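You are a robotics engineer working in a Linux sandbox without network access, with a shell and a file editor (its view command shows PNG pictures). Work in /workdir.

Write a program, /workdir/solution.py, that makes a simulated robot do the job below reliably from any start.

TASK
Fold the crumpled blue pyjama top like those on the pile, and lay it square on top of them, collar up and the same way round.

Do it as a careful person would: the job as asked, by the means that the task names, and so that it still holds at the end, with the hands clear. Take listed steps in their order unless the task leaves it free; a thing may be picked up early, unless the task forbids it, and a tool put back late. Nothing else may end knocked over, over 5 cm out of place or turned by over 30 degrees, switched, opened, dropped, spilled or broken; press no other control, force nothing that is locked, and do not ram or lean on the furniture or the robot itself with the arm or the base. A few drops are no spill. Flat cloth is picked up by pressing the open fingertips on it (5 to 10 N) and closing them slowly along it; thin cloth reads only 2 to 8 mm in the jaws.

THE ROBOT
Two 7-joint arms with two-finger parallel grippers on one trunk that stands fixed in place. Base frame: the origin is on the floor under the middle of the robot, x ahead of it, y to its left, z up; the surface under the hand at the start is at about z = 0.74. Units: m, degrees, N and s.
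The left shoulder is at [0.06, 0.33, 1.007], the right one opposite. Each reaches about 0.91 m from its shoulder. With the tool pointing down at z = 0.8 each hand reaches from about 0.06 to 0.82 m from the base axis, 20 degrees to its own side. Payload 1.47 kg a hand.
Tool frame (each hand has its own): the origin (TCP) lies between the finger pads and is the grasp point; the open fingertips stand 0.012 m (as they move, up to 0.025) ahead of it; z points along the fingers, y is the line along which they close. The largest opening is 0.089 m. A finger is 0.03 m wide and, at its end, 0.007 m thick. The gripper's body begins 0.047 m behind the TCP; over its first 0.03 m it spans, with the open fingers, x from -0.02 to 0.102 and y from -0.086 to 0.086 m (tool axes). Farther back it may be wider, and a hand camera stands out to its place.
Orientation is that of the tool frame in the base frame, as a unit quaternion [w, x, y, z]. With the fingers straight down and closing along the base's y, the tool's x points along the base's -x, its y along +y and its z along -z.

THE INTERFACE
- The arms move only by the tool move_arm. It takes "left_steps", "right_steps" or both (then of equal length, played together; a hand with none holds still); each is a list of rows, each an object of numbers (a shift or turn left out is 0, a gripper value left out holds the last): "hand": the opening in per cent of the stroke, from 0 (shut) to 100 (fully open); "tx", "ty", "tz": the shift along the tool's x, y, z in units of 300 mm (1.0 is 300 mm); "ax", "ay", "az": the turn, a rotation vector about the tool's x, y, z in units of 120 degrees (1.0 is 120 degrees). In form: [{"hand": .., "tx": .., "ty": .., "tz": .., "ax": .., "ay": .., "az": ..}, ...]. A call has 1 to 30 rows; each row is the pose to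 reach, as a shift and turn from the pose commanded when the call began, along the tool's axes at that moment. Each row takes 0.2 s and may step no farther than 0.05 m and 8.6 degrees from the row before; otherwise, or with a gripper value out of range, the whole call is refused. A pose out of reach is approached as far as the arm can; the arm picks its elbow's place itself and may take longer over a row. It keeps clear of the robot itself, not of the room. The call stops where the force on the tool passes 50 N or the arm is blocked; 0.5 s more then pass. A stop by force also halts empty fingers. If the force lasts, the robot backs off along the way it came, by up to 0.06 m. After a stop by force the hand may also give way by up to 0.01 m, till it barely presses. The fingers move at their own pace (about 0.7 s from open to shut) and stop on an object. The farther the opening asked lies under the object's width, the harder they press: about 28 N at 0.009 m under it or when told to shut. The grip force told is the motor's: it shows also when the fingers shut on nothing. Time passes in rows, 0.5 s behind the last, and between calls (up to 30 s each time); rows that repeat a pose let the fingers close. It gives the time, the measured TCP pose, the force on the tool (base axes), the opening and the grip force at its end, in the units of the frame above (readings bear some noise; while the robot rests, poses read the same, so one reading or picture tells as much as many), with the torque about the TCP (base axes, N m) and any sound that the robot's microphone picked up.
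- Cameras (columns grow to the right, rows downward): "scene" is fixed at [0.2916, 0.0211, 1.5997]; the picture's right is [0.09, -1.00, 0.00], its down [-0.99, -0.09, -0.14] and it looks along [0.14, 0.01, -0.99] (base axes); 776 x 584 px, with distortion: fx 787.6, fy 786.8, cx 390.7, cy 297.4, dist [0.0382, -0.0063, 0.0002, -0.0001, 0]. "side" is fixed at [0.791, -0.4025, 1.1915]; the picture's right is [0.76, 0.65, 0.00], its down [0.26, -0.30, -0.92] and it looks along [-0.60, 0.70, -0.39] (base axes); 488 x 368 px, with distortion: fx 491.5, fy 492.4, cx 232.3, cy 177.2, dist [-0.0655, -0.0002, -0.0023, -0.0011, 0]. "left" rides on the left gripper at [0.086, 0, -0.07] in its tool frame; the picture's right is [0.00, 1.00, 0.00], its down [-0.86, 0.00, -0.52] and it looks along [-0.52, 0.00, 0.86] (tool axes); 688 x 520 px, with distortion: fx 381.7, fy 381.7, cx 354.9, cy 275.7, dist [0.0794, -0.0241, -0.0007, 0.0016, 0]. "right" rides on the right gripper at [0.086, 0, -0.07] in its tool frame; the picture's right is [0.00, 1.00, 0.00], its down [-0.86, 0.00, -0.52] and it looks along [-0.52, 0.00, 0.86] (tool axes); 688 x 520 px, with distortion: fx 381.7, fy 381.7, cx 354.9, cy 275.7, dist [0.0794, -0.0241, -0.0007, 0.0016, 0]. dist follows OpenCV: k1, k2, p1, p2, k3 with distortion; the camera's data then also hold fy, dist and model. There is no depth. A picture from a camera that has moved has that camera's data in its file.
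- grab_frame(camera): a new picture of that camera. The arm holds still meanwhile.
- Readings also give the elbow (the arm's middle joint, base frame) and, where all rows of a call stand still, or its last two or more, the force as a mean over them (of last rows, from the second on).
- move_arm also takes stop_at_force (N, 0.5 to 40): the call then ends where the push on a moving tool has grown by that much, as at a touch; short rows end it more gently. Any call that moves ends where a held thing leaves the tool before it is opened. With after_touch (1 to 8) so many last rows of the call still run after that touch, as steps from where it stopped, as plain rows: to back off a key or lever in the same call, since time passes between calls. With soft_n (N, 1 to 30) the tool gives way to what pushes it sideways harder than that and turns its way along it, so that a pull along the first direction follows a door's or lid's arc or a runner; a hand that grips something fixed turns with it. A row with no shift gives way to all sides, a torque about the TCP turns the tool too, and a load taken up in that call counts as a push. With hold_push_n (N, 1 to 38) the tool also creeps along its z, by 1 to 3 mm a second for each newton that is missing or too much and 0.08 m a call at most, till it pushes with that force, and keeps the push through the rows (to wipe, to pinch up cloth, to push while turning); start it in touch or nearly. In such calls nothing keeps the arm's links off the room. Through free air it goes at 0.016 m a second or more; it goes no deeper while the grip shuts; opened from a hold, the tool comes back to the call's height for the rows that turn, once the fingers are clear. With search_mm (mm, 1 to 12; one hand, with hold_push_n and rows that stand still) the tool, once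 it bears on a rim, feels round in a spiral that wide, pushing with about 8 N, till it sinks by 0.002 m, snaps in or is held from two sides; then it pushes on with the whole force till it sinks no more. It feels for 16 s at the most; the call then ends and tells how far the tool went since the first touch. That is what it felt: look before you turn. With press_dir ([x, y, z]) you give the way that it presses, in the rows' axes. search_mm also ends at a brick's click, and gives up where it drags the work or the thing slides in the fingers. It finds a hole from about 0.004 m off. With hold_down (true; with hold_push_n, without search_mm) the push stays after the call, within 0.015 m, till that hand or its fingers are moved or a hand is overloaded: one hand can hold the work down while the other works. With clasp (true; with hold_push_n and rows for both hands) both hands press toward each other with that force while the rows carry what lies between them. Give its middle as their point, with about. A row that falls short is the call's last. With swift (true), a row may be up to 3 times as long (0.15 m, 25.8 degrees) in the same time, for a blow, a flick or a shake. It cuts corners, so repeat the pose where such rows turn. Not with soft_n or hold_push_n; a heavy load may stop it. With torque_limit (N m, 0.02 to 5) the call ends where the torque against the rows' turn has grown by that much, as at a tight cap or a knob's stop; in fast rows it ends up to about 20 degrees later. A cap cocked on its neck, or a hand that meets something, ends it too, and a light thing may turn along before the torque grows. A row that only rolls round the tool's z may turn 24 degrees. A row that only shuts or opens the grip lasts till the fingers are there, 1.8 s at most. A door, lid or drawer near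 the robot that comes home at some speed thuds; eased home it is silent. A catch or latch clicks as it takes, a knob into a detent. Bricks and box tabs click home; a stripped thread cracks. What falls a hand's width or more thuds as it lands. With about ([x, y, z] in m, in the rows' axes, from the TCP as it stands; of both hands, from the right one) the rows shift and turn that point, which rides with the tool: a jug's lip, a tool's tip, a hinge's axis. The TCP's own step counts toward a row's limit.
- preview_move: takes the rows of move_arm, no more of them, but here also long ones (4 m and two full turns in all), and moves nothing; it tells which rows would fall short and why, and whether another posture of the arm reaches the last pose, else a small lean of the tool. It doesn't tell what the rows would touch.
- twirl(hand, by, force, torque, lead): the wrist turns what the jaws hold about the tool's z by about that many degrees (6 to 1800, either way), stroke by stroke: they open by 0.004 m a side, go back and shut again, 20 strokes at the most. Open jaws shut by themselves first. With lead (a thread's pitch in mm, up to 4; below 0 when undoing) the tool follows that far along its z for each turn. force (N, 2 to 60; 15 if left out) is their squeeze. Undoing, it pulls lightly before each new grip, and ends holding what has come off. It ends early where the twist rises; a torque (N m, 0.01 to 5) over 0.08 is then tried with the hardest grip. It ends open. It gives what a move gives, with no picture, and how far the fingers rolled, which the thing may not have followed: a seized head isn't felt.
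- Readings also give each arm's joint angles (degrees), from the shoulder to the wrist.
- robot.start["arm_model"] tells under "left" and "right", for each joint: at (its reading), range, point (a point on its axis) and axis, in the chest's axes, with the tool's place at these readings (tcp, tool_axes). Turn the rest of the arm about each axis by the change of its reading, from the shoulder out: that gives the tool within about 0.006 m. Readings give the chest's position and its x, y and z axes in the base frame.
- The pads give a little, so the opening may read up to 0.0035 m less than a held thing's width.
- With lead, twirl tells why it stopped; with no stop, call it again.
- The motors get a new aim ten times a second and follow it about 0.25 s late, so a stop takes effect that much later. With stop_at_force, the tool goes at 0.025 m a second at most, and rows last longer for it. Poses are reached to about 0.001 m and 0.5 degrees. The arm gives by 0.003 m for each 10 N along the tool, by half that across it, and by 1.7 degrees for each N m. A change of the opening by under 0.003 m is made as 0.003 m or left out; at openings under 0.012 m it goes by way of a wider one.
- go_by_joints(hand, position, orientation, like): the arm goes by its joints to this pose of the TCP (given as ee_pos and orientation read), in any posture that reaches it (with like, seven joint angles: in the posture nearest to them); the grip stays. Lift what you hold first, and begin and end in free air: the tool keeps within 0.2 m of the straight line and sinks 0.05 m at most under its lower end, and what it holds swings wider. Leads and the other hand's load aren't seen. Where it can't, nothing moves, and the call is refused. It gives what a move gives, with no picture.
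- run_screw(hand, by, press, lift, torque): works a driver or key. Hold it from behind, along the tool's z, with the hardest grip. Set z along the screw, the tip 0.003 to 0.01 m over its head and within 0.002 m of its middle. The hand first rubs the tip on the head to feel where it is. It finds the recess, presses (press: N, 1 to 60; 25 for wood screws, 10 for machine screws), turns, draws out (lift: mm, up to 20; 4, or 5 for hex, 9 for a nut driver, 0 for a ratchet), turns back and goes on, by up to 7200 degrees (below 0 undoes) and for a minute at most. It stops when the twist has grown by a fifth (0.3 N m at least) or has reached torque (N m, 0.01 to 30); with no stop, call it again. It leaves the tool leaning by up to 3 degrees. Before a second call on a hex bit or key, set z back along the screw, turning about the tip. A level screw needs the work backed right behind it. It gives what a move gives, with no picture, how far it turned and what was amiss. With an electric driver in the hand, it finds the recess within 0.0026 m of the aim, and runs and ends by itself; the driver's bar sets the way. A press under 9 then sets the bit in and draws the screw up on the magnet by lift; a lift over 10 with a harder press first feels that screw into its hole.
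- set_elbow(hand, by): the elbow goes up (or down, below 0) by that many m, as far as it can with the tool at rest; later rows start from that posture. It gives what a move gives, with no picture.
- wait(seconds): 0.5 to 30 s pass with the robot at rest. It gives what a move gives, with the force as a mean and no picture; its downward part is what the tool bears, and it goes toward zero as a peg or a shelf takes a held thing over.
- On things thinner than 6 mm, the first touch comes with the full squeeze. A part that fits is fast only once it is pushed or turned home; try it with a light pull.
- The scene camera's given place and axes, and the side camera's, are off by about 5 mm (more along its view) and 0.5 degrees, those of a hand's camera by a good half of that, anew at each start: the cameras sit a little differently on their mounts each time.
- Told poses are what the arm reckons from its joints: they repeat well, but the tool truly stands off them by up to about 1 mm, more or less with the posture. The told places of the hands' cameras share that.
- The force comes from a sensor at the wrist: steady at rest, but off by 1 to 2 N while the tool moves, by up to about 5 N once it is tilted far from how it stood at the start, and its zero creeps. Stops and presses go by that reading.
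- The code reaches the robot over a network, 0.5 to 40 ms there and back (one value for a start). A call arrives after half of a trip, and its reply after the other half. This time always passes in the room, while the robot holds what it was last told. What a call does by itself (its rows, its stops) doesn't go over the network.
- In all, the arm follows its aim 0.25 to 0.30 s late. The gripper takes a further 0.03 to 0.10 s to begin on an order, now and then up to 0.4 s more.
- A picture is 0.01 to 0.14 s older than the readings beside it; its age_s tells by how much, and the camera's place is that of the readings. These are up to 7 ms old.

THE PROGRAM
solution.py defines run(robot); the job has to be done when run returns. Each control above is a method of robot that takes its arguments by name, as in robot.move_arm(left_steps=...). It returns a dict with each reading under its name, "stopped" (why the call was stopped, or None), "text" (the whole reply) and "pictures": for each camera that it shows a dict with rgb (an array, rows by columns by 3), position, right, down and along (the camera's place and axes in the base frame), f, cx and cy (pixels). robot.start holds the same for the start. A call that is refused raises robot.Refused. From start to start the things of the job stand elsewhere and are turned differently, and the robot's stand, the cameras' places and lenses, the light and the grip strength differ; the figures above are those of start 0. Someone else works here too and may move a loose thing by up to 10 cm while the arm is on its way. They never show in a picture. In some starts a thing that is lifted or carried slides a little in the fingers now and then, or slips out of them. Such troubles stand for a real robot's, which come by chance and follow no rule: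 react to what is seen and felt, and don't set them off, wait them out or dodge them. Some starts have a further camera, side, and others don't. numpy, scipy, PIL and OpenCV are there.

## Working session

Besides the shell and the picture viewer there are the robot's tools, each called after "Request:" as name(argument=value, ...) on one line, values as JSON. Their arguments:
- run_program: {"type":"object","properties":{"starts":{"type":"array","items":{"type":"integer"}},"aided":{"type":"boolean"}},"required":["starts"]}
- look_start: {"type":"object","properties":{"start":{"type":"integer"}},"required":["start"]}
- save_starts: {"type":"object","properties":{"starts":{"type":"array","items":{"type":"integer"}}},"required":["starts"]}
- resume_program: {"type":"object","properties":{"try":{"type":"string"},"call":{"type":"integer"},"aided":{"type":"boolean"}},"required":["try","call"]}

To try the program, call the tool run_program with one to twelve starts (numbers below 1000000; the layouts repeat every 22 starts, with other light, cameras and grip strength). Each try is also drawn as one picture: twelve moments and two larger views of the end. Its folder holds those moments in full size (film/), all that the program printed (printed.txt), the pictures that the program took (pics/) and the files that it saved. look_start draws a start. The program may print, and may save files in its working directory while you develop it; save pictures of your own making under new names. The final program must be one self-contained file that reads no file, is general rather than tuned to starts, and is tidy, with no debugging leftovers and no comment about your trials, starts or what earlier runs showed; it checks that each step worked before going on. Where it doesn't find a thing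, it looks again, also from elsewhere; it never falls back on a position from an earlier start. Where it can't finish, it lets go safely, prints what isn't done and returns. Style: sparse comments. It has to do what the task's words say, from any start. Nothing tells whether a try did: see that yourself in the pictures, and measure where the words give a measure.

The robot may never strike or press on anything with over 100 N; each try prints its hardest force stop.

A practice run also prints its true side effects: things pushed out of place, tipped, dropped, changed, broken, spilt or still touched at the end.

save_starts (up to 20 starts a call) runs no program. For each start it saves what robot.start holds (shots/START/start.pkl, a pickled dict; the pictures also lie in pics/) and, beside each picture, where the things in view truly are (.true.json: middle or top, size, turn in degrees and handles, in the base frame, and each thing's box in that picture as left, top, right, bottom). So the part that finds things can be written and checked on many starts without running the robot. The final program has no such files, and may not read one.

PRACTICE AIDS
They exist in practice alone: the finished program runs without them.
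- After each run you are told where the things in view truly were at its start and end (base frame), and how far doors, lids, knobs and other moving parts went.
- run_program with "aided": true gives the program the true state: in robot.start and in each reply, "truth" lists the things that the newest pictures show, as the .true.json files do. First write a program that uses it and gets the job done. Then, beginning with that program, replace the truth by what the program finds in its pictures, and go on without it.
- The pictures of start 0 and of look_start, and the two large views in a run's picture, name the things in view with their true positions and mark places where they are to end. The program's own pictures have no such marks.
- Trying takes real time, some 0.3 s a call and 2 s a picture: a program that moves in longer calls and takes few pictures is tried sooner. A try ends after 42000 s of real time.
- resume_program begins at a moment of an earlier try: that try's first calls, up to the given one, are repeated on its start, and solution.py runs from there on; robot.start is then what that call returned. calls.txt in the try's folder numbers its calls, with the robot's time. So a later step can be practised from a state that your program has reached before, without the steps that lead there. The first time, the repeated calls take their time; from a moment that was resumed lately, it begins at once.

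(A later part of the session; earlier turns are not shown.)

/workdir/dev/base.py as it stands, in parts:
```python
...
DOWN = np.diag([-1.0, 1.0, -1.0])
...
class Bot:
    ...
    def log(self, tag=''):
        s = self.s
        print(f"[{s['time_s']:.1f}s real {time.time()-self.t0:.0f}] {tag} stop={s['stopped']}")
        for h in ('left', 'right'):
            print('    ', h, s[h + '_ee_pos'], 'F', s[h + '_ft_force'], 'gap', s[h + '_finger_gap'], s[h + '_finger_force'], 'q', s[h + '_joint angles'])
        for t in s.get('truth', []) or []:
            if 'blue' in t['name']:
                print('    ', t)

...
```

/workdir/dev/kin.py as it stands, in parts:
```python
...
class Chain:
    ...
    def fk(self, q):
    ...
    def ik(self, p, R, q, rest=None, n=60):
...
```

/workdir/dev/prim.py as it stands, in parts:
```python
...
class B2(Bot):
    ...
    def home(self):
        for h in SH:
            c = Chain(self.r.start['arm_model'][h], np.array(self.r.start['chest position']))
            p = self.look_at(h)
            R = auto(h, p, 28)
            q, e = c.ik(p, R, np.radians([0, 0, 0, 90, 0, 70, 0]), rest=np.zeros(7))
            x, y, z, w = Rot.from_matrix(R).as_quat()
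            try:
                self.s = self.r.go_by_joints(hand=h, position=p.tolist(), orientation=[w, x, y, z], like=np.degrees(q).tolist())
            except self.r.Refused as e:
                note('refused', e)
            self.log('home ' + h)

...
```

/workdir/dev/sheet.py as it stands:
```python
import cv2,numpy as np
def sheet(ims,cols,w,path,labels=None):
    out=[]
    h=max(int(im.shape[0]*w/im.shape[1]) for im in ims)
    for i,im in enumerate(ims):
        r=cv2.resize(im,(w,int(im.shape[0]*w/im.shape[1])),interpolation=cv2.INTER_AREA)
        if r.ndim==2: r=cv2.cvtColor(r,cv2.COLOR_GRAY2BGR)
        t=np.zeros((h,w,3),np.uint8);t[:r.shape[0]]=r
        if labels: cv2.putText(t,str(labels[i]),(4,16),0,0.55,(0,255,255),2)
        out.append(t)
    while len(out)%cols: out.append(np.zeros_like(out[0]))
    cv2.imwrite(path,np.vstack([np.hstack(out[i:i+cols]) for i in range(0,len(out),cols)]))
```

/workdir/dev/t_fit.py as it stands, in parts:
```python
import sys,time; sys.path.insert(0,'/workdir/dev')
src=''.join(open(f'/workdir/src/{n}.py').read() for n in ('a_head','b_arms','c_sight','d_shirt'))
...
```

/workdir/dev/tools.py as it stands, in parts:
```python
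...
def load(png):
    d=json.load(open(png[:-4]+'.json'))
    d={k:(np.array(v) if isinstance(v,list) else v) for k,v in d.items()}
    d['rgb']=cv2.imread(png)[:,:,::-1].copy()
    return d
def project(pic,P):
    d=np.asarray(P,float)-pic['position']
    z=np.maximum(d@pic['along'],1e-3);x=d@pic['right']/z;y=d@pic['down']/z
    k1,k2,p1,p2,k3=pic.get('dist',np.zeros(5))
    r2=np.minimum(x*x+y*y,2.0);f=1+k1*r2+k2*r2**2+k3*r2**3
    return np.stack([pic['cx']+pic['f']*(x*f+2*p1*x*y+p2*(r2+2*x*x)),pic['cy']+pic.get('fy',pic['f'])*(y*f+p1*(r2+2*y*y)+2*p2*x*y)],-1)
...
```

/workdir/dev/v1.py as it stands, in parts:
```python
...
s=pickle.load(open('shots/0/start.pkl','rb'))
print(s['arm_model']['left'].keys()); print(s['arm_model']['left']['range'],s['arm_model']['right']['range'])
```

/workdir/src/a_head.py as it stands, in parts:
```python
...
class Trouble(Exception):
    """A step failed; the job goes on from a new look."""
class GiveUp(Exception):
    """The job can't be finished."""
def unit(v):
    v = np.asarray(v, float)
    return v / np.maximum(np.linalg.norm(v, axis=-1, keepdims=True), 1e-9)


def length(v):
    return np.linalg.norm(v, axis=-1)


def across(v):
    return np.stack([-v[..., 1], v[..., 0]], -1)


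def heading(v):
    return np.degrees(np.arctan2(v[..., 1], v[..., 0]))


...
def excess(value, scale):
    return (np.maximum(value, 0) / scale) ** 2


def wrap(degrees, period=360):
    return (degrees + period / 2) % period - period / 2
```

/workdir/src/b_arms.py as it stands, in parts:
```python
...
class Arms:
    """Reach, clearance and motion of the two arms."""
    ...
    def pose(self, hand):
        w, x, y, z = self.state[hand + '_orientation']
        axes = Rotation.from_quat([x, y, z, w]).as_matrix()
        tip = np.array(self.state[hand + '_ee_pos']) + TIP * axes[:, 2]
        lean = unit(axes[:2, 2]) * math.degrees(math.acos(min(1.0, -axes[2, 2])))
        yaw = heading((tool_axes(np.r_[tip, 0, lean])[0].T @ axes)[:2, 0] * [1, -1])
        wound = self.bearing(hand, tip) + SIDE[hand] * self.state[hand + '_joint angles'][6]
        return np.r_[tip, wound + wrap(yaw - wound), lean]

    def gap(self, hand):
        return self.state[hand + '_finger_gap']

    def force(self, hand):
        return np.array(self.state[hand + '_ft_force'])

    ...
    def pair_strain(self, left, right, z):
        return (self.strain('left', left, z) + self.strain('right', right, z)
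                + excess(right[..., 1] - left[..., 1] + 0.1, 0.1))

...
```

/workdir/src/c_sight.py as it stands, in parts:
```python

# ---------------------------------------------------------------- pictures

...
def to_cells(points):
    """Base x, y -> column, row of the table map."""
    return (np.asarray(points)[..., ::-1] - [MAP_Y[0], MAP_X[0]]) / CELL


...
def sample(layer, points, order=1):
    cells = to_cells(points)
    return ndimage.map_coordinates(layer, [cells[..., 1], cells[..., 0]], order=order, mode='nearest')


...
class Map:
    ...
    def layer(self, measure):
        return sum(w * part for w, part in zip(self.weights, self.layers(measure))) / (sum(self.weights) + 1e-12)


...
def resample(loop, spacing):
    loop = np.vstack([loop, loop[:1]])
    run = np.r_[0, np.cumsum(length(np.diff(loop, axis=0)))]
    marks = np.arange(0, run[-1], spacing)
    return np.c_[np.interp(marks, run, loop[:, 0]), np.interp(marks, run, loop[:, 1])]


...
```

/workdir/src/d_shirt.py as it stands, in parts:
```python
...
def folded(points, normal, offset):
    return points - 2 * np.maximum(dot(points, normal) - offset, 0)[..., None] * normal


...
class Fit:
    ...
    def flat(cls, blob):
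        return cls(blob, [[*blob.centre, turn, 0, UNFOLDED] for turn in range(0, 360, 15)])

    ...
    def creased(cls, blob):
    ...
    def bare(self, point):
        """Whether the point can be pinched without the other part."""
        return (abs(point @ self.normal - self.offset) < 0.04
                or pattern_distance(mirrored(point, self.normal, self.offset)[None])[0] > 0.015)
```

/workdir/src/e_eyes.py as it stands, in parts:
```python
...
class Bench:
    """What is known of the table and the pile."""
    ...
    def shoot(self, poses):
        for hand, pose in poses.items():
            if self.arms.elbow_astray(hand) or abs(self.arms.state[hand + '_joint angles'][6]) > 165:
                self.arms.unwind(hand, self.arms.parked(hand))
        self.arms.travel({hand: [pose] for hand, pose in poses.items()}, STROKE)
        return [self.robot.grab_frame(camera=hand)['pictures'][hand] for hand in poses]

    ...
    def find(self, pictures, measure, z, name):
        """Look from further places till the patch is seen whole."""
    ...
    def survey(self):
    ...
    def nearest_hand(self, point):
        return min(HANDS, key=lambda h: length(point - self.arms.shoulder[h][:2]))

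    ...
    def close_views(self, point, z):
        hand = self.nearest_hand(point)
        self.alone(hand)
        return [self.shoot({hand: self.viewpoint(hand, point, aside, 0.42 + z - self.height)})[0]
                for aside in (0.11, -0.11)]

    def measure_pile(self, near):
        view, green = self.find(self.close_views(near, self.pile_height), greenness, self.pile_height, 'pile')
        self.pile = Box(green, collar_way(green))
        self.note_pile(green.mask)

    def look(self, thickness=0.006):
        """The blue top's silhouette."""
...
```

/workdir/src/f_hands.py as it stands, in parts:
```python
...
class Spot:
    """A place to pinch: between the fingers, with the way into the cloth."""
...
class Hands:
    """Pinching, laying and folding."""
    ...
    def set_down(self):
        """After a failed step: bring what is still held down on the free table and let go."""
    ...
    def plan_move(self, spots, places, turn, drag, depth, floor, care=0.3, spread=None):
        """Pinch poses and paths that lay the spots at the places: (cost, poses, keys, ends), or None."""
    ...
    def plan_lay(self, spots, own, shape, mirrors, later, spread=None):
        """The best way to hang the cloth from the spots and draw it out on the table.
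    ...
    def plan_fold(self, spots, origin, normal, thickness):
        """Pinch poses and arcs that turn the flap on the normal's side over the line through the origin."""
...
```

```bash
cd /workdir; cat > src/g_job.py <<'E'

# ---------------------------------------------------------------- the job

FLAT_ERROR, CREASED_ERROR = 0.55, 0.95
FLAT_HOLDS = {(('hem', 1), ('hem', -1)): 0.0, (('hem', 1), ('cuff', 1)): 3.0, (('hem', -1), ('cuff', -1)): 3.0,
              (('shoulder', 1), ('shoulder', -1)): 6.0}
CUFF_HOLD = (('cuff', 1), ('cuff', -1))
STRIP = np.array([[0, 0], [-0.2, 0.07], [-0.52, 0.03], [-0.52, -0.03], [-0.2, -0.07]])
TIP_INSET, EDGE_INSET = 0.022, 0.013
FOLD_BULGE = 0.003


class Job:
    def __init__(self, robot):
        self.arms = Arms(robot)
        self.bench = Bench(robot, self.arms)
        self.hands = Hands(self.arms, self.bench)

    def tip_spot(self, blob, tip, inward=None, inset=TIP_INSET):
        """A spot just inside a tip of the cloth, and on the table."""
        inward = blob.inward(tip) if inward is None else inward
        for depth in np.arange(inset, 0.1, 0.004):
            point = tip + depth * inward
            if point[0] > self.bench.edge + 0.018 and sample(blob.distance, point[None])[0] < -0.008:
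                return Spot(point, inward)
        return Spot(tip + inset * inward, inward)

    def pattern_spot(self, blob, fit, name):
        """The spot at a named corner, and the point of the pattern that is then held."""
        corner, inward = SPOTS[name]
        guess = fit.place(corner)
        at_crease = abs(corner @ fit.normal - fit.offset) < 0.04
        way_in = unit(fit.place(corner + 0.05 * inward) - guess)
        tip = blob.corner(guess, way_in)
        spot = self.tip_spot(blob, tip, None if at_crease else way_in)
        return spot, corner + inward * (max(TIP_INSET, (spot.point - guess) @ way_in) + 0.012)

    def either_way(self, *pairs):
        """The strain of two hands at pairs of points, whichever hand takes the first of each."""
        z = self.bench.height
        return np.minimum(sum(self.arms.pair_strain(a, b, z) for a, b in pairs),
                          sum(self.arms.pair_strain(b, a, z) for a, b in pairs)) / len(pairs)

    def folding_strain(self, place):
        cost = self.either_way(place([[0.07, -0.195], [-0.07, -0.195]]), place([[0.07, 0.18], [-0.07, 0.18]]))
        for side in (1, -1):
            cost = cost + self.either_way(place([[side * 0.14, -0.195], [side * 0.22, 0.115]]),
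                                          place([[side * 0.06, -0.195], [-side * 0.02, 0.115]]))
        body = place([[0.155, -0.215], [-0.155, -0.215], [0.15, 0.19], [-0.15, 0.19]])
        return cost + excess(self.bench.edge + 0.015 - body[..., 0], 0.012).max(0)

    def reaching_strain(self, shape):
        def strain(place):
            return np.minimum(*(self.arms.strain(h, place(shape), self.bench.height) for h in HANDS)).clip(0, 8).max(0)
        return strain

    def plan_hold(self, blob, fit, names, mirrors):
        if not all(fit.bare(SPOTS[n][0] + 0.02 * SPOTS[n][1]) for n in names):
            return None
        spots, own = zip(*(self.pattern_spot(blob, fit, n) for n in names))
        for spot in spots:
            spot.closing = unit(across(spots[0].point - spots[1].point))
        if names in FLAT_HOLDS:
            return self.hands.plan_lay(spots, own, PATTERN, mirrors, self.folding_strain)
        shape = folded(PATTERN, np.array([0, 1.0]), own[0][1] + 0.01)
        return self.hands.plan_lay(spots, own, shape, mirrors, self.reaching_strain(shape))

    def plan_flat(self, blob, fit, mirrors):
        plans = [(self.plan_hold(blob, fit, names, mirrors), cost) for names, cost in FLAT_HOLDS.items()]
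        plans = [plan._replace(cost=plan.cost + cost) for plan, cost in plans if plan]
        return min(plans, key=lambda plan: plan.cost, default=None)

    def plan_pair(self, blob, a, b):
        """Hang the cloth from two tips of which nothing more is known."""
        spots = [self.tip_spot(blob, tip) for tip in (a, b)]
        apart = length(spots[0].point - spots[1].point) - 0.025
        half = max(apart, 0.46) / 2
        shape = np.array([[half, 0], [0.16, -0.33], [-0.16, -0.33], [-half, 0]])
        return self.hands.plan_lay(spots, shape[[0, 3]], shape, (1,), self.reaching_strain(shape), apart)

    def plan_strip(self, blob, tip):
        """Hang the cloth from one tip and draw it out long."""
        return self.hands.plan_lay([self.tip_spot(blob, tip)], STRIP[:1], STRIP, (1,),
                                   lambda place: self.either_way(place([[0, 0], [-0.48, 0]])))

    def untangle(self, blob, before):
        """One step on a top whose lie isn't understood; it differs from the step before."""
        ends = blob.ends()
        line = unit(ends[1] - ends[0])
        tips = [tip for tip, _, _ in blob.tips()]
        plans = []
        if length(ends[1] - ends[0]) > 0.43 and before != 'ends':
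            plans.append(('ends', lambda: self.plan_pair(blob, *ends)))
        if before == 'strip':
            last = max(ends, key=lambda end: length(end - self.let_go))
            plans.append(('strip', lambda: self.plan_strip(blob, last)))
        if before == 'ends':
            tips.sort(key=lambda tip: -abs((tip - ends[0]) @ across(line)))
        else:
            tips.sort(key=lambda tip: -length(tip - blob.centre))
        plans += [('strip', lambda tip=tip: self.plan_strip(blob, tip)) for tip in tips + list(ends)]
        for kind, make in plans:
            plan = make()
            if plan:
                self.hands.lay(plan, stretch=kind == 'ends')
                self.let_go = next(iter(plan.ends.values()))[:2]
                return kind
        raise GiveUp('no part of the top is within reach')

    def front_up(self, fit):
        raise NotImplementedError

    def spread(self):
        """Work on the top till it lies flat, face down and within reach."""
        before = None
        for _ in range(14):
            blob = self.bench.look()
            fit, plan = Fit.flat(blob), None
            if fit.error < FLAT_ERROR:
                front_up = self.front_up(fit)
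                if not front_up and self.folding_strain(lambda p: fit.place(p)[:, None])[0] < 25:
                    return blob, fit
                plan = self.plan_flat(blob, fit, (-1 if front_up else 1,)) or self.plan_flat(blob, fit, (1, -1))
            else:
                fit = Fit.creased(blob)
                if fit.error < CREASED_ERROR:
                    plan = self.plan_flat(blob, fit, (1, -1)) or self.plan_hold(blob, fit, CUFF_HOLD, (1,))
            try:
                if plan:
                    before = None
                    self.hands.lay(plan)
                else:
                    before = self.untangle(blob, before)
            except Trouble:
                self.hands.set_down()
        raise GiveUp('the top could not be spread out')

    def fold(self, spots, origin, normal, thickness):
        plan = self.hands.plan_fold(spots, origin, normal, thickness)
        if not plan:
            raise Trouble('the fold is out of reach')
        self.hands.fold(plan, thickness)
        return self.bench.look(thickness + 0.004)

    def fold_side(self, blob, fit, side, origin, normal):
        corner = blob.corner(fit.place(SPOTS['hem', side][0]), unit(way(fit.turn + 90) - normal))
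        hem = Spot(corner - EDGE_INSET * normal + 0.022 * way(fit.turn + 90), -normal)
        cuff, _ = self.pattern_spot(blob, fit, ('cuff', side))
        return self.fold([hem, Spot(cuff.point, -normal)], origin + FOLD_BULGE * normal, normal, 0.004)

    def fold_sides(self, blob, fit):
        width = self.bench.pile.width
        side = 1 if way(fit.turn)[0] < 0 else -1
        normal = side * way(fit.turn)
        blob = self.fold_side(blob, fit, side, fit.centre + normal * width / 2, normal)
        fit = Fit(blob, [[*fit.centre, fit.turn, 90 - side * 90, width / 2]])
        if fit.error > CREASED_ERROR:
            raise Trouble('the first side is not folded straight')
        crease, normal = blob.edge(fit.centre, normal, 0.3)
        blob = self.fold_side(blob, fit, -side, crease - normal * width, -normal)
        strip = Box(blob, way(fit.turn + 90))
        if abs(strip.width - width) > 0.03:
            raise Trouble('the sides are not folded to the width of the pile')
        return strip

    def fold_in_half(self, strip):
        crease = strip.place(strip.length / 2 - self.bench.pile.length + 0.003)
        spots = [Spot(strip.place(EDGE_INSET - strip.length / 2, side * (strip.width / 2 - 0.024)), strip.axis)
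                 for side in (1, -1)]
        return Box(self.fold(spots, crease, -strip.axis, 0.008), strip.axis)

    def carry(self, bundle, flip):
        bench = self.bench
        bench.measure_pile(bench.pile.centre)
        pile = bench.pile
        hand = bench.nearest_hand(pile.centre)
        spot = Spot(bundle.place(EDGE_INSET - bundle.length / 2), bundle.axis)
        place = pile.place(EDGE_INSET + OPENING / 2 - bundle.length / 2)
        turn = wrap(heading(pile.axis) - heading(bundle.axis) + 180 * flip)
        found = self.hands.plan_move({hand: spot}, {hand: place}, turn, -pile.axis, bundle.length - 0.03,
                                     bench.pile_height + 0.008, care=5)
        if not found:
            raise Trouble('the folded top is out of reach')
        self.hands.lay(Plan(found[0], {hand: spot}, *found[1:], pile.centre, flip), thickness=0.014)

    def placed(self):
        bench = self.bench
        z = bench.pile_height + 0.012
        _, blob = bench.find(bench.close_views(bench.pile.centre, z), blueness, z, 'blue top')
        return Box(blob, bench.pile.axis)

    def run(self):
        self.bench.survey()
        for _ in range(3):
            try:
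                bundle = self.fold_in_half(self.fold_sides(*self.spread()))
                self.carry(bundle, True)
                self.placed()
                return
            except Trouble:
                self.hands.set_down()
        raise GiveUp('the top is not folded on the pile')


def run(robot):
    job = Job(robot)
    try:
        job.run()
    except GiveUp as reason:
        job.hands.set_down()
        print('Not done:', reason)
E
cat > dev/mock.py <<'E'
"""A crude offline stand-in: kinematic arms, one-layer PBD cloth, flat-shaded pictures."""
import sys, pickle, json, math, time, os
sys.path.insert(0, '/workdir/dev')
import numpy as np, cv2
from scipy.spatial.transform import Rotation as Rot
from scipy.spatial import Delaunay
from kin import Chain
from tools import project

HALF = np.array([[0, -0.215], [0.155, -0.215], [0.159, 0.044], [0.199, 0.038], [0.245, 0.12], [0.14, 0.18], [0.055, 0.215], [0, 0.203]])
PAT = np.vstack([HALF, HALF[-2:0:-1] * [-1, 1]])


class Cloth:
    def __init__(s, centre, xe, pile, rng):
        s.xe, s.pile = xe, pile
        rim = np.vstack([np.linspace(a, b, max(1, round(np.linalg.norm(b - a) / 0.03)) + 1)[:-1] for a, b in zip(PAT, np.roll(PAT, -1, 0))])
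        g = np.array([[x + (j % 2) * 0.015, y] for j, y in enumerate(np.arange(-0.19, 0.22, 0.026)) for x in np.arange(-0.27, 0.27, 0.03)])
        P32 = PAT.astype(np.float32)
        g = g[[cv2.pointPolygonTest(P32, (float(p[0]), float(p[1])), True) > 0.014 for p in g]]
        s.uv = np.vstack([rim, g])
        T = Delaunay(s.uv).simplices
        s.T = T[[cv2.pointPolygonTest(P32, tuple(map(float, s.uv[t].mean(0))), True) > 0.001 for t in T]]
        E = np.unique(np.sort(np.vstack([s.T[:, [0, 1]], s.T[:, [1, 2]], s.T[:, [0, 2]]]), 1), axis=0)
        s.sets = []
        left = list(map(tuple, E))
        while left:
            used, cur, rest = set(), [], []
            for a, b in left:
                if a in used or b in used: rest.append((a, b))
                else: cur.append((a, b)); used |= {a, b}
            c = np.array(cur); s.sets.append((c[:, 0], c[:, 1], np.linalg.norm(s.uv[c[:, 0]] - s.uv[c[:, 1]], axis=1)))
            left = rest
        s.D = np.linalg.norm(s.uv[:, None] - s.uv, axis=2)
        s.nb = np.argwhere((s.D > 0.045) & (s.D < 0.065) & (np.arange(len(s.uv))[:, None] < np.arange(len(s.uv))))
        s.nbl = s.D[s.nb[:, 0], s.nb[:, 1]]
        p = s.uv.copy()
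        for k in range(3):
            a = rng.uniform(0, 6.28); n = np.array([np.cos(a), np.sin(a)]); o = np.quantile(p @ n, 0.72)
            p = p - 2 * np.maximum(p @ n - o, 0)[:, None] * n
        s.x = np.c_[p - p.mean(0) + centre, np.full(len(p), 0.742)]
        s.v = np.zeros_like(s.x); s.pins = {}; s.calm = 0

    def floor(s, x):
        f = np.where(x[:, 0] > s.xe, 0.742, 0.0)
        return np.where((abs(x[:, 0] - s.pile[0]) < 0.115) & (abs(x[:, 1] - s.pile[1]) < 0.095), 0.784, f)

    def step(s, dt, frames):
        if not s.pins and s.calm > 15: return
        w = np.ones(len(s.x)); x0 = s.x.copy()
        s.v[:, 2] -= 9.8 * dt; s.v *= 0.93
        x = s.x + s.v * dt
        for h, (idx, loc) in s.pins.items():
            p, R = frames[h]; x[idx] = p + loc @ R.T; w[idx] = 0
        for it in range(3):
            for a, b, l in s.sets:
                d = x[b] - x[a]; n = np.sqrt((d * d).sum(1)) + 1e-9
                c = d * ((n - l) / n / (w[a] + w[b] + 1e-9))[:, None]
                x[a] += c * w[a, None]; x[b] -= c * w[b, None]
            for h, (idx, loc) in s.pins.items():
                d = x - x[idx[0]]; n = np.sqrt((d * d).sum(1)) + 1e-9
                x -= d * (np.maximum(n - s.D[idx[0]] - 0.005, 0) / n * w)[:, None]
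        a, b = s.nb.T; d = x[b] - x[a]; n = np.sqrt((d * d).sum(1)) + 1e-9
        c = d * (0.004 * (n - s.nbl) / n)[:, None]
        for k in range(3): x[:, k] += w * (np.bincount(a, c[:, k], len(x)) - np.bincount(b, c[:, k], len(x)))
        f = s.floor(x); pen = f - x[:, 2]; hit = (pen > 0) & (w > 0)
        side = hit & (pen > 0.05)
        x[side, 0] = s.xe - 1e-4
        hit &= ~side
        x[hit, 2] = f[hit]
        d = x[hit, :2] - x0[hit, :2]; n = np.linalg.norm(d, axis=1) + 1e-9
        x[hit, :2] -= d * np.minimum(1, 0.7 * np.minimum(pen[hit], 0.003) / n)[:, None]
        s.v = (x - x0) / dt; s.x = x
        s.calm = s.calm + 1 if (abs(s.v).max() < 0.03 or not s.pins) else 0
        if s.pins: s.calm = -45


class Mock:
    class Refused(Exception): pass

    def __init__(s, k, seed=0):
        s.start = pickle.load(open(f'/workdir/shots/{k}/start.pkl', 'rb'))
        things = {t['name']: t for f in ('scene', 'left', 'right', 'side') if os.path.exists(f'/workdir/shots/{k}/pics/000_{f}.true.json') for t in json.load(open(f'/workdir/shots/{k}/pics/000_{f}.true.json'))['things']}
        s.pile = np.array(things['folded green pyjama top']['centre'][:2]); s.xe = s.pile[0] - 0.2
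        s.cloth = Cloth(np.array(things['blue pyjama top']['centre'][:2]), s.xe, s.pile, np.random.default_rng(seed + k))
        s.ch = {h: Chain(s.start['arm_model'][h], np.array(s.start['chest position'])) for h in ('left', 'right')}
        s.q = {h: np.radians(s.start[h + '_joint angles']) for h in s.ch}
        s.p = {h: np.array(s.start[h + '_ee_pos']) for h in s.ch}
        s.R = {h: Rot.from_quat(np.roll(s.start[h + '_orientation'], -1)).as_matrix() for h in s.ch}
        s.gap = {h: 0.089 for h in s.ch}; s.t = 0; s.awake = 0; s.warn = []
        s.cam = s.start['pictures']['left']
        s.start = {**s.start, 'truth': s.truth()}

    def truth(s):
        c = s.cloth
        near = lambda p: c.x[np.argmin(np.linalg.norm(c.uv - p, axis=1))].round(3).tolist()
        return [dict(name='blue pyjama top', centre=c.x.mean(0).tolist(), own_corners=[near(p) for p in ([-0.155, -0.215], [0.155, -0.215], [0.22, 0.08], [-0.22, 0.08])], neck=near([0, 0.203]), lies_open=0, top_z=0),
                dict(name='folded green pyjama top', centre=[*s.pile, 0.771], yaw=-90)]

    def tip(s, h):
        return s.p[h] + s.R[h][:, 2] * (0.025 - 0.013 * (s.gap[h] / 0.089) ** 2)

    def push(s, h):
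        t = s.tip(h); low = t[2] - abs(s.R[h][2, :2]) @ [0.015, s.gap[h] / 2 + 0.007]
        on = np.linalg.norm(s.cloth.x - t, axis=1).min() < 0.03 and h not in s.cloth.pins
        return max(0, s.cloth.floor(t[None])[0] - 0.002 + 0.003 * on - low) / 0.00035

    def reply(s, stopped=None):
        r = dict(stopped=stopped, text='', time_s=round(s.t, 1), pictures={}, truth=s.truth())
        F = {h: np.array([0, 0, s.push(h)]) for h in s.ch}
        if len(s.cloth.pins) == 2:
            a, b = (s.cloth.pins[h][0] for h in s.ch); d = s.tip('left') - s.tip('right')
            T = max(0, np.linalg.norm(d) - s.cloth.D[np.ix_(a, b)].min()) * 100 * d / np.linalg.norm(d)
            F['left'] = F['left'] - T; F['right'] = F['right'] + T
        for h in s.ch:
            pts = s.ch[h].fk(s.q[h])[2]
            r.update({h + '_ee_pos': s.p[h].round(4).tolist(), h + '_orientation': np.roll(Rot.from_matrix(s.R[h]).as_quat(), 1).round(4).tolist(),
                      h + '_ft_force': F[h].round(1).tolist(), h + '_finger_gap': max(s.gap[h], 0.004 * (h in s.cloth.pins)), h + '_finger_force': 0,
                      h + '_joint angles': np.degrees(s.q[h]).round(1).tolist(), h + '_elbow': pts[3].tolist()})
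        return r

    def advance(s, goal, gaps, n=20):
        old = {h: (s.p[h], s.R[h]) for h in s.ch}
        for i in range(1, n + 1):
            for h, (p, R) in goal.items():
                s.p[h] = old[h][0] + (p - old[h][0]) * i / n
                s.R[h] = old[h][1] @ Rot.from_rotvec(Rot.from_matrix(old[h][1].T @ R).as_rotvec() * i / n).as_matrix() if s.cloth.pins or i == n else s.R[h]
            s.cloth.step(0.01, {h: (s.p[h], s.R[h]) for h in s.ch})
        s.t += n * 0.01; s.awake += n * 0.01 * (s.cloth.calm <= 15)
        for h, g in gaps.items():
            if g < 0.004 <= s.gap[h]:
                t = s.tip(h); loc = (s.cloth.x - t) @ s.R[h]
                idx = np.flatnonzero((np.linalg.norm(s.cloth.x - t, axis=1) < 0.027))
                if len(idx):
                    idx = idx[np.argsort(np.linalg.norm(loc[idx], axis=1))]
                    s.cloth.pins[h] = (idx, (s.cloth.x[idx] - s.p[h]) @ s.R[h] * [1, 0.5, 1])
            if g > 0.012: s.cloth.pins.pop(h, None)
            s.gap[h] = g

    def move_arm(s, left_steps=None, right_steps=None, stop_at_force=None, **kw):
        steps = {h: v for h, v in (('left', left_steps), ('right', right_steps)) if v}
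        json.dumps(steps)
        n = {len(v) for v in steps.values()}
        assert len(n) == 1 and 1 <= min(n) <= 30, n
        base = {h: (s.p[h].copy(), s.R[h].copy()) for h in steps}
        for i in range(min(n)):
            goal, gaps = {}, {}
            for h, rows in steps.items():
                r = rows[i]
                p = base[h][0] + base[h][1] @ (0.3 * np.array([r.get(k, 0) for k in ('tx', 'ty', 'tz')]))
                R = base[h][1] @ Rot.from_rotvec(120 * np.array([r.get(k, 0) for k in ('ax', 'ay', 'az')]), degrees=True).as_matrix()
                assert np.linalg.norm(p - s.p[h]) <= 0.0501 and np.degrees(Rot.from_matrix(s.R[h].T @ R).magnitude()) <= 8.6, 'step'
                s.q[h], e = s.ch[h].ik(p, R, s.q[h], n=20)
                if e > 0.008: s.warn.append((round(s.t, 1), h, round(e, 3), p.round(2).tolist(), np.degrees(s.q[h]).round().tolist()))
                goal[h] = (p, R)
                if 'hand' in r:
                    assert 0 <= r['hand'] <= 100
                    gaps[h] = r['hand'] * 0.00089
            s.advance(goal, gaps)
            f = max(s.push(h) for h in steps)
            if f > (stop_at_force or 50): return s.reply('force')
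        s.advance({}, {}, 50)
        return s.reply()

    def go_by_joints(s, hand, position, orientation, like=None):
        R = Rot.from_quat(np.roll(orientation, -1)).as_matrix()
        q, e = s.ch[hand].ik(np.array(position), R, np.radians(like), rest=np.radians(like))
        if e > 0.01: raise s.Refused('reach')
        s.q[hand], s.p[hand], s.R[hand] = q, np.array(position), R; s.t += 3
        return s.reply()

    def grab_frame(s, camera):
        h = camera; R = s.R[h]
        pic = {k: s.cam[k] for k in ('f', 'fy', 'cx', 'cy', 'dist')}
        pic.update(position=s.p[h] + R @ [0.086, 0, -0.07], right=R @ [0, 1, 0], down=R @ [-0.857, 0, -0.515], along=R @ [-0.515, 0, 0.857])
        im = np.zeros(s.cam['rgb'].shape, np.uint8); im[:] = (70, 72, 70)

        def poly(P, col, fine=True):
            P = np.array(P, float)
            if fine: P = np.vstack([np.linspace(a, b, 30) for a, b in zip(P, np.roll(P, -1, 0))])
            cv2.fillPoly(im, [np.int32(np.clip(project(pic, P), -3000, 3000) * 8)], col, cv2.LINE_AA, 3)
        px, py = s.pile
        poly([[s.xe, py - 0.275, 0.74], [s.xe + 0.72, py - 0.275, 0.74], [s.xe + 0.72, py + 1.025, 0.74], [s.xe, py + 1.025, 0.74]], (190, 155, 115))
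        poly([[s.xe + 0.52, py + 0.7, 0.76], [s.xe + 0.7, py + 0.7, 0.76], [s.xe + 0.7, py + 1, 0.76], [s.xe + 0.52, py + 1, 0.76]], (120, 120, 120))
        poly([[px + a, py + b, 0.782] for a, b in ((-0.1145, -0.0945), (0.095, -0.0945), (0.1145, -0.055), (0.103, 0), (0.1145, 0.055), (0.095, 0.0945), (-0.1145, 0.0945))], (80, 115, 75))
        uv = project(pic, s.cloth.x)
        for t in s.cloth.T:
            if (s.cloth.x[t, 2] > 0.73).any(): cv2.fillConvexPoly(im, np.int32(uv[t] * 8), (70, 90, 140), cv2.LINE_AA, 3)
        for side in (1, -1):
            edge = np.array([[0.33, 0.15], [0.27, 0.33], [0.35, 0.8], [1.15, 0.8], [0.5, 0.15]]) * [side, 1]
            cv2.fillPoly(im, [np.int32(edge * pic['f'] + [pic['cx'], pic['cy']])], (15, 14, 14))
        pic['rgb'] = im; s.t += 0.05
        return dict(stopped=None, text='', time_s=s.t, pictures={h: pic}, truth=s.truth())
E
cat > dev/debug.py <<'E'


# ================================================================ development only
import time as _time
import traceback as _traceback
_T0 = _time.time()
_LAST = {'n': 0, 'truth': {}, 'dir': '.'}


def note(*a):
    with open(_LAST['dir'] + '/log.txt', 'a') as f:
        print(*a, file=f)


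def r3(v, n=3):
    return np.round(np.asarray(v, float), n).tolist()


class Spy:
    def __init__(self, robot):
        self.r, self.start, self.Refused, self.calls, self.t = robot, robot.start, robot.Refused, 0, 0
        self.keep(robot.start)

    def keep(self, s):
        for t in s.get('truth') or []:
            _LAST['truth'][t['name']] = t

    def __getattr__(self, name):
        def call(**kw):
            try:
                s = getattr(self.r, name)(**kw)
            except self.Refused as e:
                note('   REFUSED', name, e)
                raise
            self.calls += 1
            self.keep(s)
            self.t = s.get('time_s', self.t)
            if name != 'grab_frame':
                hs = [h for h in HANDS if h + '_steps' in kw or kw.get('hand') == h]
                n = len(kw.get(hs[0] + '_steps', []))
                note(f"   #{self.calls} {self.t:.1f}s r{_time.time() - _T0:.0f} {name[:4]}{n}", *(
                    f"{h[0].upper()} {r3(s[h + '_ee_pos'])} F{r3(s[h + '_ft_force'], 1)} g{s[h + '_finger_gap'] * 1000:.1f} q{[int(v) for v in s[h + '_joint angles']]}" for h in hs),
                    'STOP ' + s['stopped'] if s['stopped'] else '')
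                extra = [l[:160] for l in s['text'].split('\n') if l and not l.startswith(('left_', 'right_', 'chest', 'time_s', 'left joints', 'right joints', 'truth', 'stopped', 'stops so far'))]
                if extra:
                    note('      ', extra)
            return s
        return call


def truth_blue():
    return _LAST['truth'].get('blue pyjama top')


def colour(view):
    return np.dstack([view.layer(lambda c: c[..., k].astype(np.float32)) for k in (2, 1, 0)]).astype(np.uint8)


def save_map(im, tag, centre=None):
    _LAST['n'] += 1
    if centre is not None:
        c = int(np.clip(to_cells(centre)[0], 230, im.shape[1] - 230))
        im = im[10:450, c - 230:c + 230]
    cv2.imwrite(f"{_LAST['dir']}/m{_LAST['n']:02d}_{tag}.png", im[::-1, ::-1])


def spy_on(cls, name, after=None, before=None):
    inner = getattr(cls, name)

    def outer(self, *a, **kw):
        if before:
            before(self, *a, **kw)
        out = inner(self, *a, **kw)
        if after:
            after(self, out, *a, **kw)
        return out
    setattr(cls, name, outer)


def _found(self, out, pictures, measure, z, name):
    view, blob = out
    _LAST['view'], _LAST['blob'] = view, blob
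    t = truth_blue()
    note(f'FOUND {name} pics {len(view.pictures)} z {z:.3f} area {blob.area:.4f} centre', r3(blob.centre), 'long', r3(length(np.diff(blob.ends(), axis=0))))
    im = colour(view)
    _LAST['im'] = im.copy()
    if t and name != 'pile':
        note('   truth', {k: v for k, v in t.items() if k not in ('name', 'box')})
    save_map(im, name[:4], blob.centre)
    np.savez_compressed(f"{_LAST['dir']}/m{_LAST['n']:02d}.npz", mask=blob.mask)


def _fitted(self, out, blob, guesses):
    note(f'FIT n{len(guesses)} err {self.error:.2f} worst {self.worst:.3f} centre', r3(self.centre), f'turn {self.turn:.1f} crease {heading(self.normal):.0f} offset {self.offset:.3f}')
    _LAST['fit'] = self


def _boxed(self, out, blob, axis):
    note(f'BOX centre {r3(self.centre)} axis {heading(self.axis):.1f} w {self.width:.3f} l {self.length:.3f} fill {self.fill:.2f} spill {self.spill:.3f}')


def _planned(self, plan, *a, **kw):
    note('ACT cost', round(float(plan.cost), 1), 'flip', plan.flipped, {h: r3(p, 2) for h, p in plan.poses.items()}, '->',
         {h: r3(p, 2) for h, p in (plan.ends or {h: k[-1] for h, k in plan.keys.items()}).items()}, kw)
    im = _LAST['im'].copy()
    fit = _LAST.pop('fit', None)
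    if fit:
        cv2.polylines(im, [np.int32(to_cells(fit.place(resample(PATTERN, 0.004))))], True, (0, 255, 255), 1)
    for h, p in plan.poses.items():
        col = (0, 0, 255) if h == 'left' else (0, 255, 0)
        for s in (1, -1):
            f = p[:2] + s * across(way(p[3])) * OPENING / 2
            cv2.polylines(im, [np.int32(to_cells([f - 0.015 * way(p[3]), f + 0.015 * way(p[3])]))], False, col, 2)
        path = [p] + list(plan.keys[h]) + ([plan.ends[h]] if plan.ends else [])
        cv2.polylines(im, [np.int32(to_cells(np.array(path)[:, :2]))], False, col, 1)
    save_map(im, 'act', _LAST['blob'].centre)


def _surveyed(self, out):
    note('SURVEY edge', r3(self.edge), 'height', r3(self.height, 4), 'pile', r3(self.pile_height, 4), _LAST['truth'].get('folded green pyjama top'))
    save_map(np.uint8(self.clear < 0) * 200, 'clear')


spy_on(Bench, 'find', _found)
spy_on(Bench, 'survey', _surveyed)
spy_on(Fit, '__init__', _fitted)
spy_on(Box, '__init__', _boxed)
spy_on(Hands, 'lay', before=_planned)
spy_on(Hands, 'fold', before=_planned)
spy_on(Hands, 'set_down', before=lambda self: note('SET DOWN', _traceback.format_exc().strip().split('\n')[-1]))
_run = run


def run(robot):
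    spy = Spy(robot)
    try:
        (experiment if 'experiment' in globals() else _run)(spy)
    except Exception:
        note(_traceback.format_exc())
        print('crash', _traceback.format_exc().strip().split('\n')[-1])
    note('END', spy.t, truth_blue())
E
cat > dev/x1.py <<'E'


def _front_up(self, fit):
    c = np.array(truth_blue()['own_corners'])[:, :2]
    return float(dot(across(c), np.roll(c, -1, 0)).sum()) > 0


Job.front_up = _front_up
E
cat > build.sh <<'E'
#!/bin/bash
# build.sh OUT [extra dev files]
out=$1; shift
cat /workdir/src/[a-z]_*.py "$@" > $out
E
chmod +x build.sh
cat > dev/runmock.py <<'E'
import sys,os,shutil,time,glob
sys.path.insert(0,'/workdir/dev')
os.environ['OMP_NUM_THREADS']='1';os.environ['OPENBLAS_NUM_THREADS']='1'
from mock import *
from sheet import sheet
cv2.setNumThreads(1)
src=open(sys.argv[1]).read()
for k in map(int,sys.argv[2].split(',')):
    d=f'/workdir/mock/{k}'; shutil.rmtree(d,ignore_errors=True); os.makedirs(d)
    g={}; exec(compile(src,sys.argv[1],'exec'),g); g['_LAST']['dir']=d
    m=Mock(k,int(sys.argv[3]) if len(sys.argv)>3 else 0); t=time.time(); g['run'](m)
    log=open(d+'/log.txt').read()
    print(k,f'real {time.time()-t:.0f} sim {m.t:.0f} awake {m.awake:.0f} acts',log.count('ACT'),'downs',log.count('SET DOWN'),'ikwarn',len(m.warn),m.warn[:1],flush=True)
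    fs=sorted(glob.glob(d+'/m*act.png'))+sorted(glob.glob(d+'/m*blue.png'))[-1:]
    if fs: sheet([cv2.imread(f) for f in fs],6,320,d+'/sheet.png',[os.path.basename(f) for f in fs])
E
./build.sh /tmp/t.py dev/debug.py dev/x1.py; python dev/runmock.py /tmp/t.py 8; grep -v "^   #" mock/8/log.txt | cut -c1-260 | head -70
```

```text
Not done: the top could not be spread out
8 real 42 sim 329 awake 124 acts 14 downs 1 ikwarn 0 []
FOUND blue top pics 4 z 0.750 area 0.0621 centre [0.577, -0.069] long [0.388]
   truth {'centre': [0.5923872685016573, -0.04328637355126432, 0.7419999999999997], 'own_corners': [[0.442, -0.207, 0.742], [0.568, -0.195, 0.742], [0.613, -0.016, 0.742], [0.456, -0.054, 0.742]], 'neck': [0.689, 0.046, 0.742], 'lies_open': 0, 'top_z': 0}
FOUND pile pics 4 z 0.780 area 0.0428 centre [0.497, -0.365] long [0.28]
FOUND pile pics 2 z 0.780 area 0.0431 centre [0.497, -0.365] long [0.28]
BOX centre [0.501, -0.365] axis 0.0 w 0.191 l 0.231 fill 0.98 spill 0.000
SURVEY edge 0.303 height 0.737 pile 0.78 {'name': 'folded green pyjama top', 'centre': [np.float64(0.501), np.float64(-0.365), 0.771], 'yaw': -90}
FOUND blue top pics 2 z 0.743 area 0.0623 centre [0.577, -0.07] long [0.39]
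   truth {'centre': [0.5923872685016573, -0.04328637355126432, 0.7419999999999997], 'own_corners': [[0.442, -0.207, 0.742], [0.568, -0.195, 0.742], [0.613, -0.016, 0.742], [0.456, -0.054, 0.742]], 'neck': [0.689, 0.046, 0.742], 'lies_open': 0, 'top_z': 0}
FIT n24 err 2.80 worst 0.211 centre [0.67, -0.076] turn 261.8 crease 0 offset 1.000
FIT n4032 err 1.16 worst 0.094 centre [0.514, 0.007] turn -2.9 crease 123 offset 0.018
ACT cost 0.0 flip False {'left': [0.7, 0.06, 0.75, -40.59, 0.0, -0.0]} -> {'left': [0.66, 0.27, 0.75, -40.59, 0.0, 0.0]} {'stretch': False}
FOUND blue top pics 2 z 0.743 area 0.0259 centre [0.584, 0.146] long [0.326]
   truth {'centre': [0.5922722548664286, 0.16485891306702158, 0.7497741261663997], 'own_corners': [[0.514, 0.007, 0.742], [0.576, 0.055, 0.742], [0.586, 0.222, 0.746], [0.517, 0.08, 0.742]], 'neck': [0.653, 0.274, 0.77], 'lies_open': 0, 'top_z': 0}
FIT n24 err 3.53 worst 0.337 centre [0.729, 0.059] turn 234.0 crease 0 offset 1.000
FIT n4032 err 2.04 worst 0.172 centre [0.749, 0.084] turn 142.3 crease -163 offset 0.007
ACT cost 0.0 flip False {'left': [0.53, 0.02, 0.75, -36.33, 0.0, -0.0]} -> {'left': [0.66, 0.27, 0.75, -36.33, 0.0, 0.0]} {'stretch': False}
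FOUND blue top pics 2 z 0.743 area 0.0423 centre [0.558, 0.112] long [0.433]
   truth {'centre': [0.5679896818432573, 0.13114110410909627, 0.7474840420498735], 'own_corners': [[0.617, 0.286, 0.742], [0.588, 0.147, 0.742], [0.484, -0.035, 0.742], [0.634, 0.256, 0.742]], 'neck': [0.517, 0.061, 0.742], 'lies_open': 0, 'top_z': 0}
FIT n24 err 3.26 worst 0.297 centre [0.456, 0.156] turn 151.4 crease 0 offset 1.000
FIT n4032 err 1.70 worst 0.151 centre [0.684, 0.034] turn 324.9 crease -8 offset -0.006
ACT cost 0.1 flip False {'left': [0.63, 0.29, 0.75, -0.14, 0.0, -0.0], 'right': [0.46, -0.06, 0.75, -19.01, 0.0, -0.0]} -> {'left': [0.75, 0.38, 0.75, 11.45, 0.0, 0.0], 'right': [0.63, -0.06, 0.75, -7.42, 0.0, 0.0]} {'stretch': True}
FOUND blue top pics 4 z 0.743 area 0.0329 centre [0.666, 0.199] long [0.408]
   truth {'centre': [0.667845428560597, 0.20339211531364307, 0.7491589593926323], 'own_corners': [[0.717, 0.343, 0.742], [0.605, 0.3, 0.742], [0.668, 0.01, 0.742], [0.739, 0.317, 0.742]], 'neck': [0.605, 0.152, 0.744], 'lies_open': 0, 'top_z': 0}
FIT n24 err 3.18 worst 0.314 centre [0.783, 0.136] turn 336.5 crease 0 offset 1.000
FIT n4032 err 1.53 worst 0.103 centre [0.824, 0.133] turn -7.8 crease -7 offset -0.001
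ACT cost 0.2 flip False {'left': [0.63, 0.29, 0.75, 49.6, 0.0, 0.0]} -> {'left': [0.66, 0.27, 0.75, 49.6, 0.0, 0.0]} {'stretch': False}
FOUND blue top pics 2 z 0.743 area 0.0288 centre [0.587, 0.124] long [0.328]
   truth {'centre': [0.5996332010518874, 0.1616190183718713, 0.7496287640032766], 'own_corners': [[0.604, 0.151, 0.742], [0.646, 0.245, 0.742], [0.543, 0.047, 0.742], [0.58, 0.21, 0.742]], 'neck': [0.511, 0.108, 0.742], 'lies_open': 0, 'top_z': 0}
FIT n24 err 3.78 worst 0.334 centre [0.684, 0.038] turn 181.0 crease 0 offset 1.000
FIT n4032 err 2.02 worst 0.204 centre [0.751, 0.083] turn 43.0 crease -46 offset 0.003
ACT cost 0.1 flip False {'left': [0.51, 0.01, 0.75, -45.88, 0.0, -0.0]} -> {'left': [0.66, 0.27, 0.75, -45.88, 0.0, 0.0]} {'stretch': False}
FOUND blue top pics 2 z 0.743 area 0.0383 centre [0.552, 0.08] long [0.424]
   truth {'centre': [0.5436527581863, 0.08981542598028956, 0.7475384714192453], 'own_corners': [[0.401, -0.052, 0.742], [0.555, -0.02, 0.742], [0.643, 0.24, 0.742], [0.467, 0.015, 0.742]], 'neck': [0.653, 0.184, 0.742], 'lies_open': 0, 'top_z': 0}
FIT n24 err 3.43 worst 0.298 centre [0.467, 0.155] turn 139.7 crease 0 offset 1.000
FIT n4032 err 1.68 worst 0.152 centre [0.435, 0.183] turn 150.2 crease -17 offset 0.009
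ACT cost 0.0 flip False {'left': [0.42, -0.05, 0.75, -34.21, 0.0, -0.0]} -> {'left': [0.66, 0.27, 0.75, -34.21, 0.0, 0.0]} {'stretch': False}
FOUND blue top pics 2 z 0.743 area 0.0368 centre [0.58, 0.1] long [0.431]
   truth {'centre': [0.5836168535334542, 0.11244017447941343, 0.7470788566502716], 'own_corners': [[0.624, 0.259, 0.742], [0.662, 0.158, 0.742], [0.519, -0.035, 0.755], [0.589, 0.077, 0.749]], 'neck': [0.478, -0.012, 0.742], 'lies_open': 0, 'top_z': 0}
FIT n24 err 3.16 worst 0.292 centre [0.475, 0.147] turn 152.9 crease 0 offset 1.000
FIT n4032 err 1.52 worst 0.160 centre [0.7, 0.036] turn 311.1 crease 5 offset 0.013
ACT cost 0.0 flip False {'left': [0.67, 0.28, 0.75, -14.11, 0.0, -0.0], 'right': [0.51, -0.08, 0.75, 5.94, 0.0, 0.0]} -> {'left': [0.75, 0.38, 0.75, -5.07, 0.0, 0.0], 'right': [0.63, -0.06, 0.75, 14.99, 0.0, 0.0]} {'stretch': True}
FOUND blue top pics 4 z 0.743 area 0.0580 centre [0.625, 0.178] long [0.411]
   truth {'centre': [0.6479545962914373, 0.18564441988553138, 0.7459057022069983], 'own_corners': [[0.699, 0.315, 0.742], [0.632, 0.312, 0.742], [0.638, 0.021, 0.742], [0.549, 0.282, 0.742]], 'neck': [0.597, 0.03, 0.742], 'lies_open': 0, 'top_z': 0}
FIT n24 err 3.06 worst 0.212 centre [0.702, 0.165] turn 247.1 crease 0 offset 1.000
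FIT n4032 err 1.15 worst 0.085 centre [0.74, 0.161] turn 130.9 crease -139 offset 0.028
ACT cost 0.2 flip False {'left': [0.51, 0.26, 0.75, 41.1, 0.0, 0.0]} -> {'left': [0.66, 0.27, 0.75, 41.1, 0.0, 0.0]} {'stretch': False}
FOUND blue top pics 2 z 0.743 area 0.0434 centre [0.541, 0.03] long [0.438]
   truth {'centre': [0.5472906485434585, 0.03882593785025286, 0.7473557702933583], 'own_corners': [[0.435, 0.032, 0.742], [0.518, -0.154, 0.742], [0.436, -0.082, 0.742], [0.629, 0.23, 0.742]], 'neck': [0.55, 0.098, 0.742], 'lies_open': 0, 'top_z': 0}
FIT n24 err 3.05 worst 0.289 centre [0.663, -0.0] turn 155.5 crease 0 offset 1.000
FIT n4032 err 1.46 worst 0.092 centre [0.684, -0.014] turn 162.8 crease 172 offset -0.005
ACT cost 0.1 flip False {'left': [0.65, 0.23, 0.75, -38.45, 0.0, -0.0], 'right': [0.5, -0.14, 0.75, -9.12, 0.0, -0.0]} -> {'left': [0.75, 0.38, 0.75, -30.49, 0.0, 0.0], 'right': [0.63, -0.06, 0.75, -1.16, 0.0, 0.0]} {'stretch': True}
FOUND blue top pics 4 z 0.743 area 0.0515 centre [0.622, 0.157] long [0.425]
   truth {'centre': [0.6405700832176348, 0.1538864370689117, 0.7468792633339634], 'own_corners': [[0.471, 0.188, 0.742], [0.63, -0.031, 0.742], [0.584, 0.02, 0.742], [0.717, 0.339, 0.742]], 'neck': [0.647, 0.208, 0.742], 'lies_open': 0, 'top_z': 0}
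FIT n24 err 3.08 worst 0.238 centre [0.705, 0.134] turn 274.3 crease 0 offset 1.000
FIT n4032 err 1.31 worst 0.099 centre [0.757, 0.138] turn 138.1 crease -146 offset 0.026
ACT cost 0.3 flip False {'left': [0.49, 0.18, 0.75, 63.02, 0.0, 0.0]} -> {'left': [0.66, 0.27, 0.75, 63.02, 0.0, 0.0]} {'stretch': False}
FOUND blue top pics 2 z 0.743 area 0.0447 centre [0.521, 0.034] long [0.451]
   truth {'centre': [0.5308092506620181, 0.05149902678197545, 0.7470709578472576], 'own_corners': [[0.649, 0.223, 0.742], [0.507, 0.044, 0.742], [0.429, -0.061, 0.742], [0.581, 0.009, 0.742]], 'neck': [0.421, -0.057, 0.742], 'lies_open': 0, 'top_z': 0}
FIT n24 err 3.22 worst 0.261 centre [0.439, 0.099] turn 159.5 crease 0 offset 1.000
FIT n4032 err 1.67 worst 0.094 centre [0.647, 0.013] turn 178.7 crease 158 offset 0.017
ACT cost 0.3 flip False {'left': [0.65, 0.24, 0.75, -15.91, 0.0, -0.0], 'right': [0.41, -0.1, 0.75, 90.19, -0.0, 0.0]} -> {'left': [0.75, 0.38, 0.75, 3.62, 0.0, 0.0], 'right': [0.63, -0.06, 0.75, 109.72, 0.0, 0.0]} {'stretch': True}
FOUND blue top pics 4 z 0.743 area 0.0584 centre [0.61, 0.183] long [0.442]
   truth {'centre': [0.6313703246283091, 0.17612308556526177, 0.7462983800482361], 'own_corners': [[0.745, 0.344, 0.742], [0.521, 0.312, 0.742], [0.593, -0.002, 0.742], [0.53, 0.245, 0.742]], 'neck': [0.614, 0.007, 0.742], 'lies_open': 0, 'top_z': 0}
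FIT n24 err 2.83 worst 0.248 centre [0.701, 0.186] turn 94.9 crease 0 offset 1.000
FIT n4032 err 1.15 worst 0.088 centre [0.76, 0.131] turn 298.7 crease 37 offset -0.016
ACT cost 0.2 flip False {'left': [0.5, 0.21, 0.75, -95.05, -0.0, -0.0]} -> {'left': [0.41, -0.24, 0.75, -95.05, 0.0, 0.0]} {'stretch': False}
FOUND blue top pics 2 z 0.743 area 0.0504 centre [0.413, 0.028] long [0.473]
   truth {'centre': [0.41917626426064786, 0.011285454403911474, 0.7474784771599999], 'own_corners': [[0.475, 0.077, 0.742], [0.396, 0.231, 0.742], [0.445, 0.171, 0.766], [0.435, -0.198, 0.742]], 'neck': [0.393, -0.022, 0.742], 'lies_open': 0, 'top_z': 0}
FIT n24 err 3.10 worst 0.230 centre [0.342, -0.02] turn 127.7 crease 0 offset 1.000
FIT n4032 err 1.47 worst 0.092 centre [0.515, 0.018] turn 10.3 crease 1 offset -0.001
```

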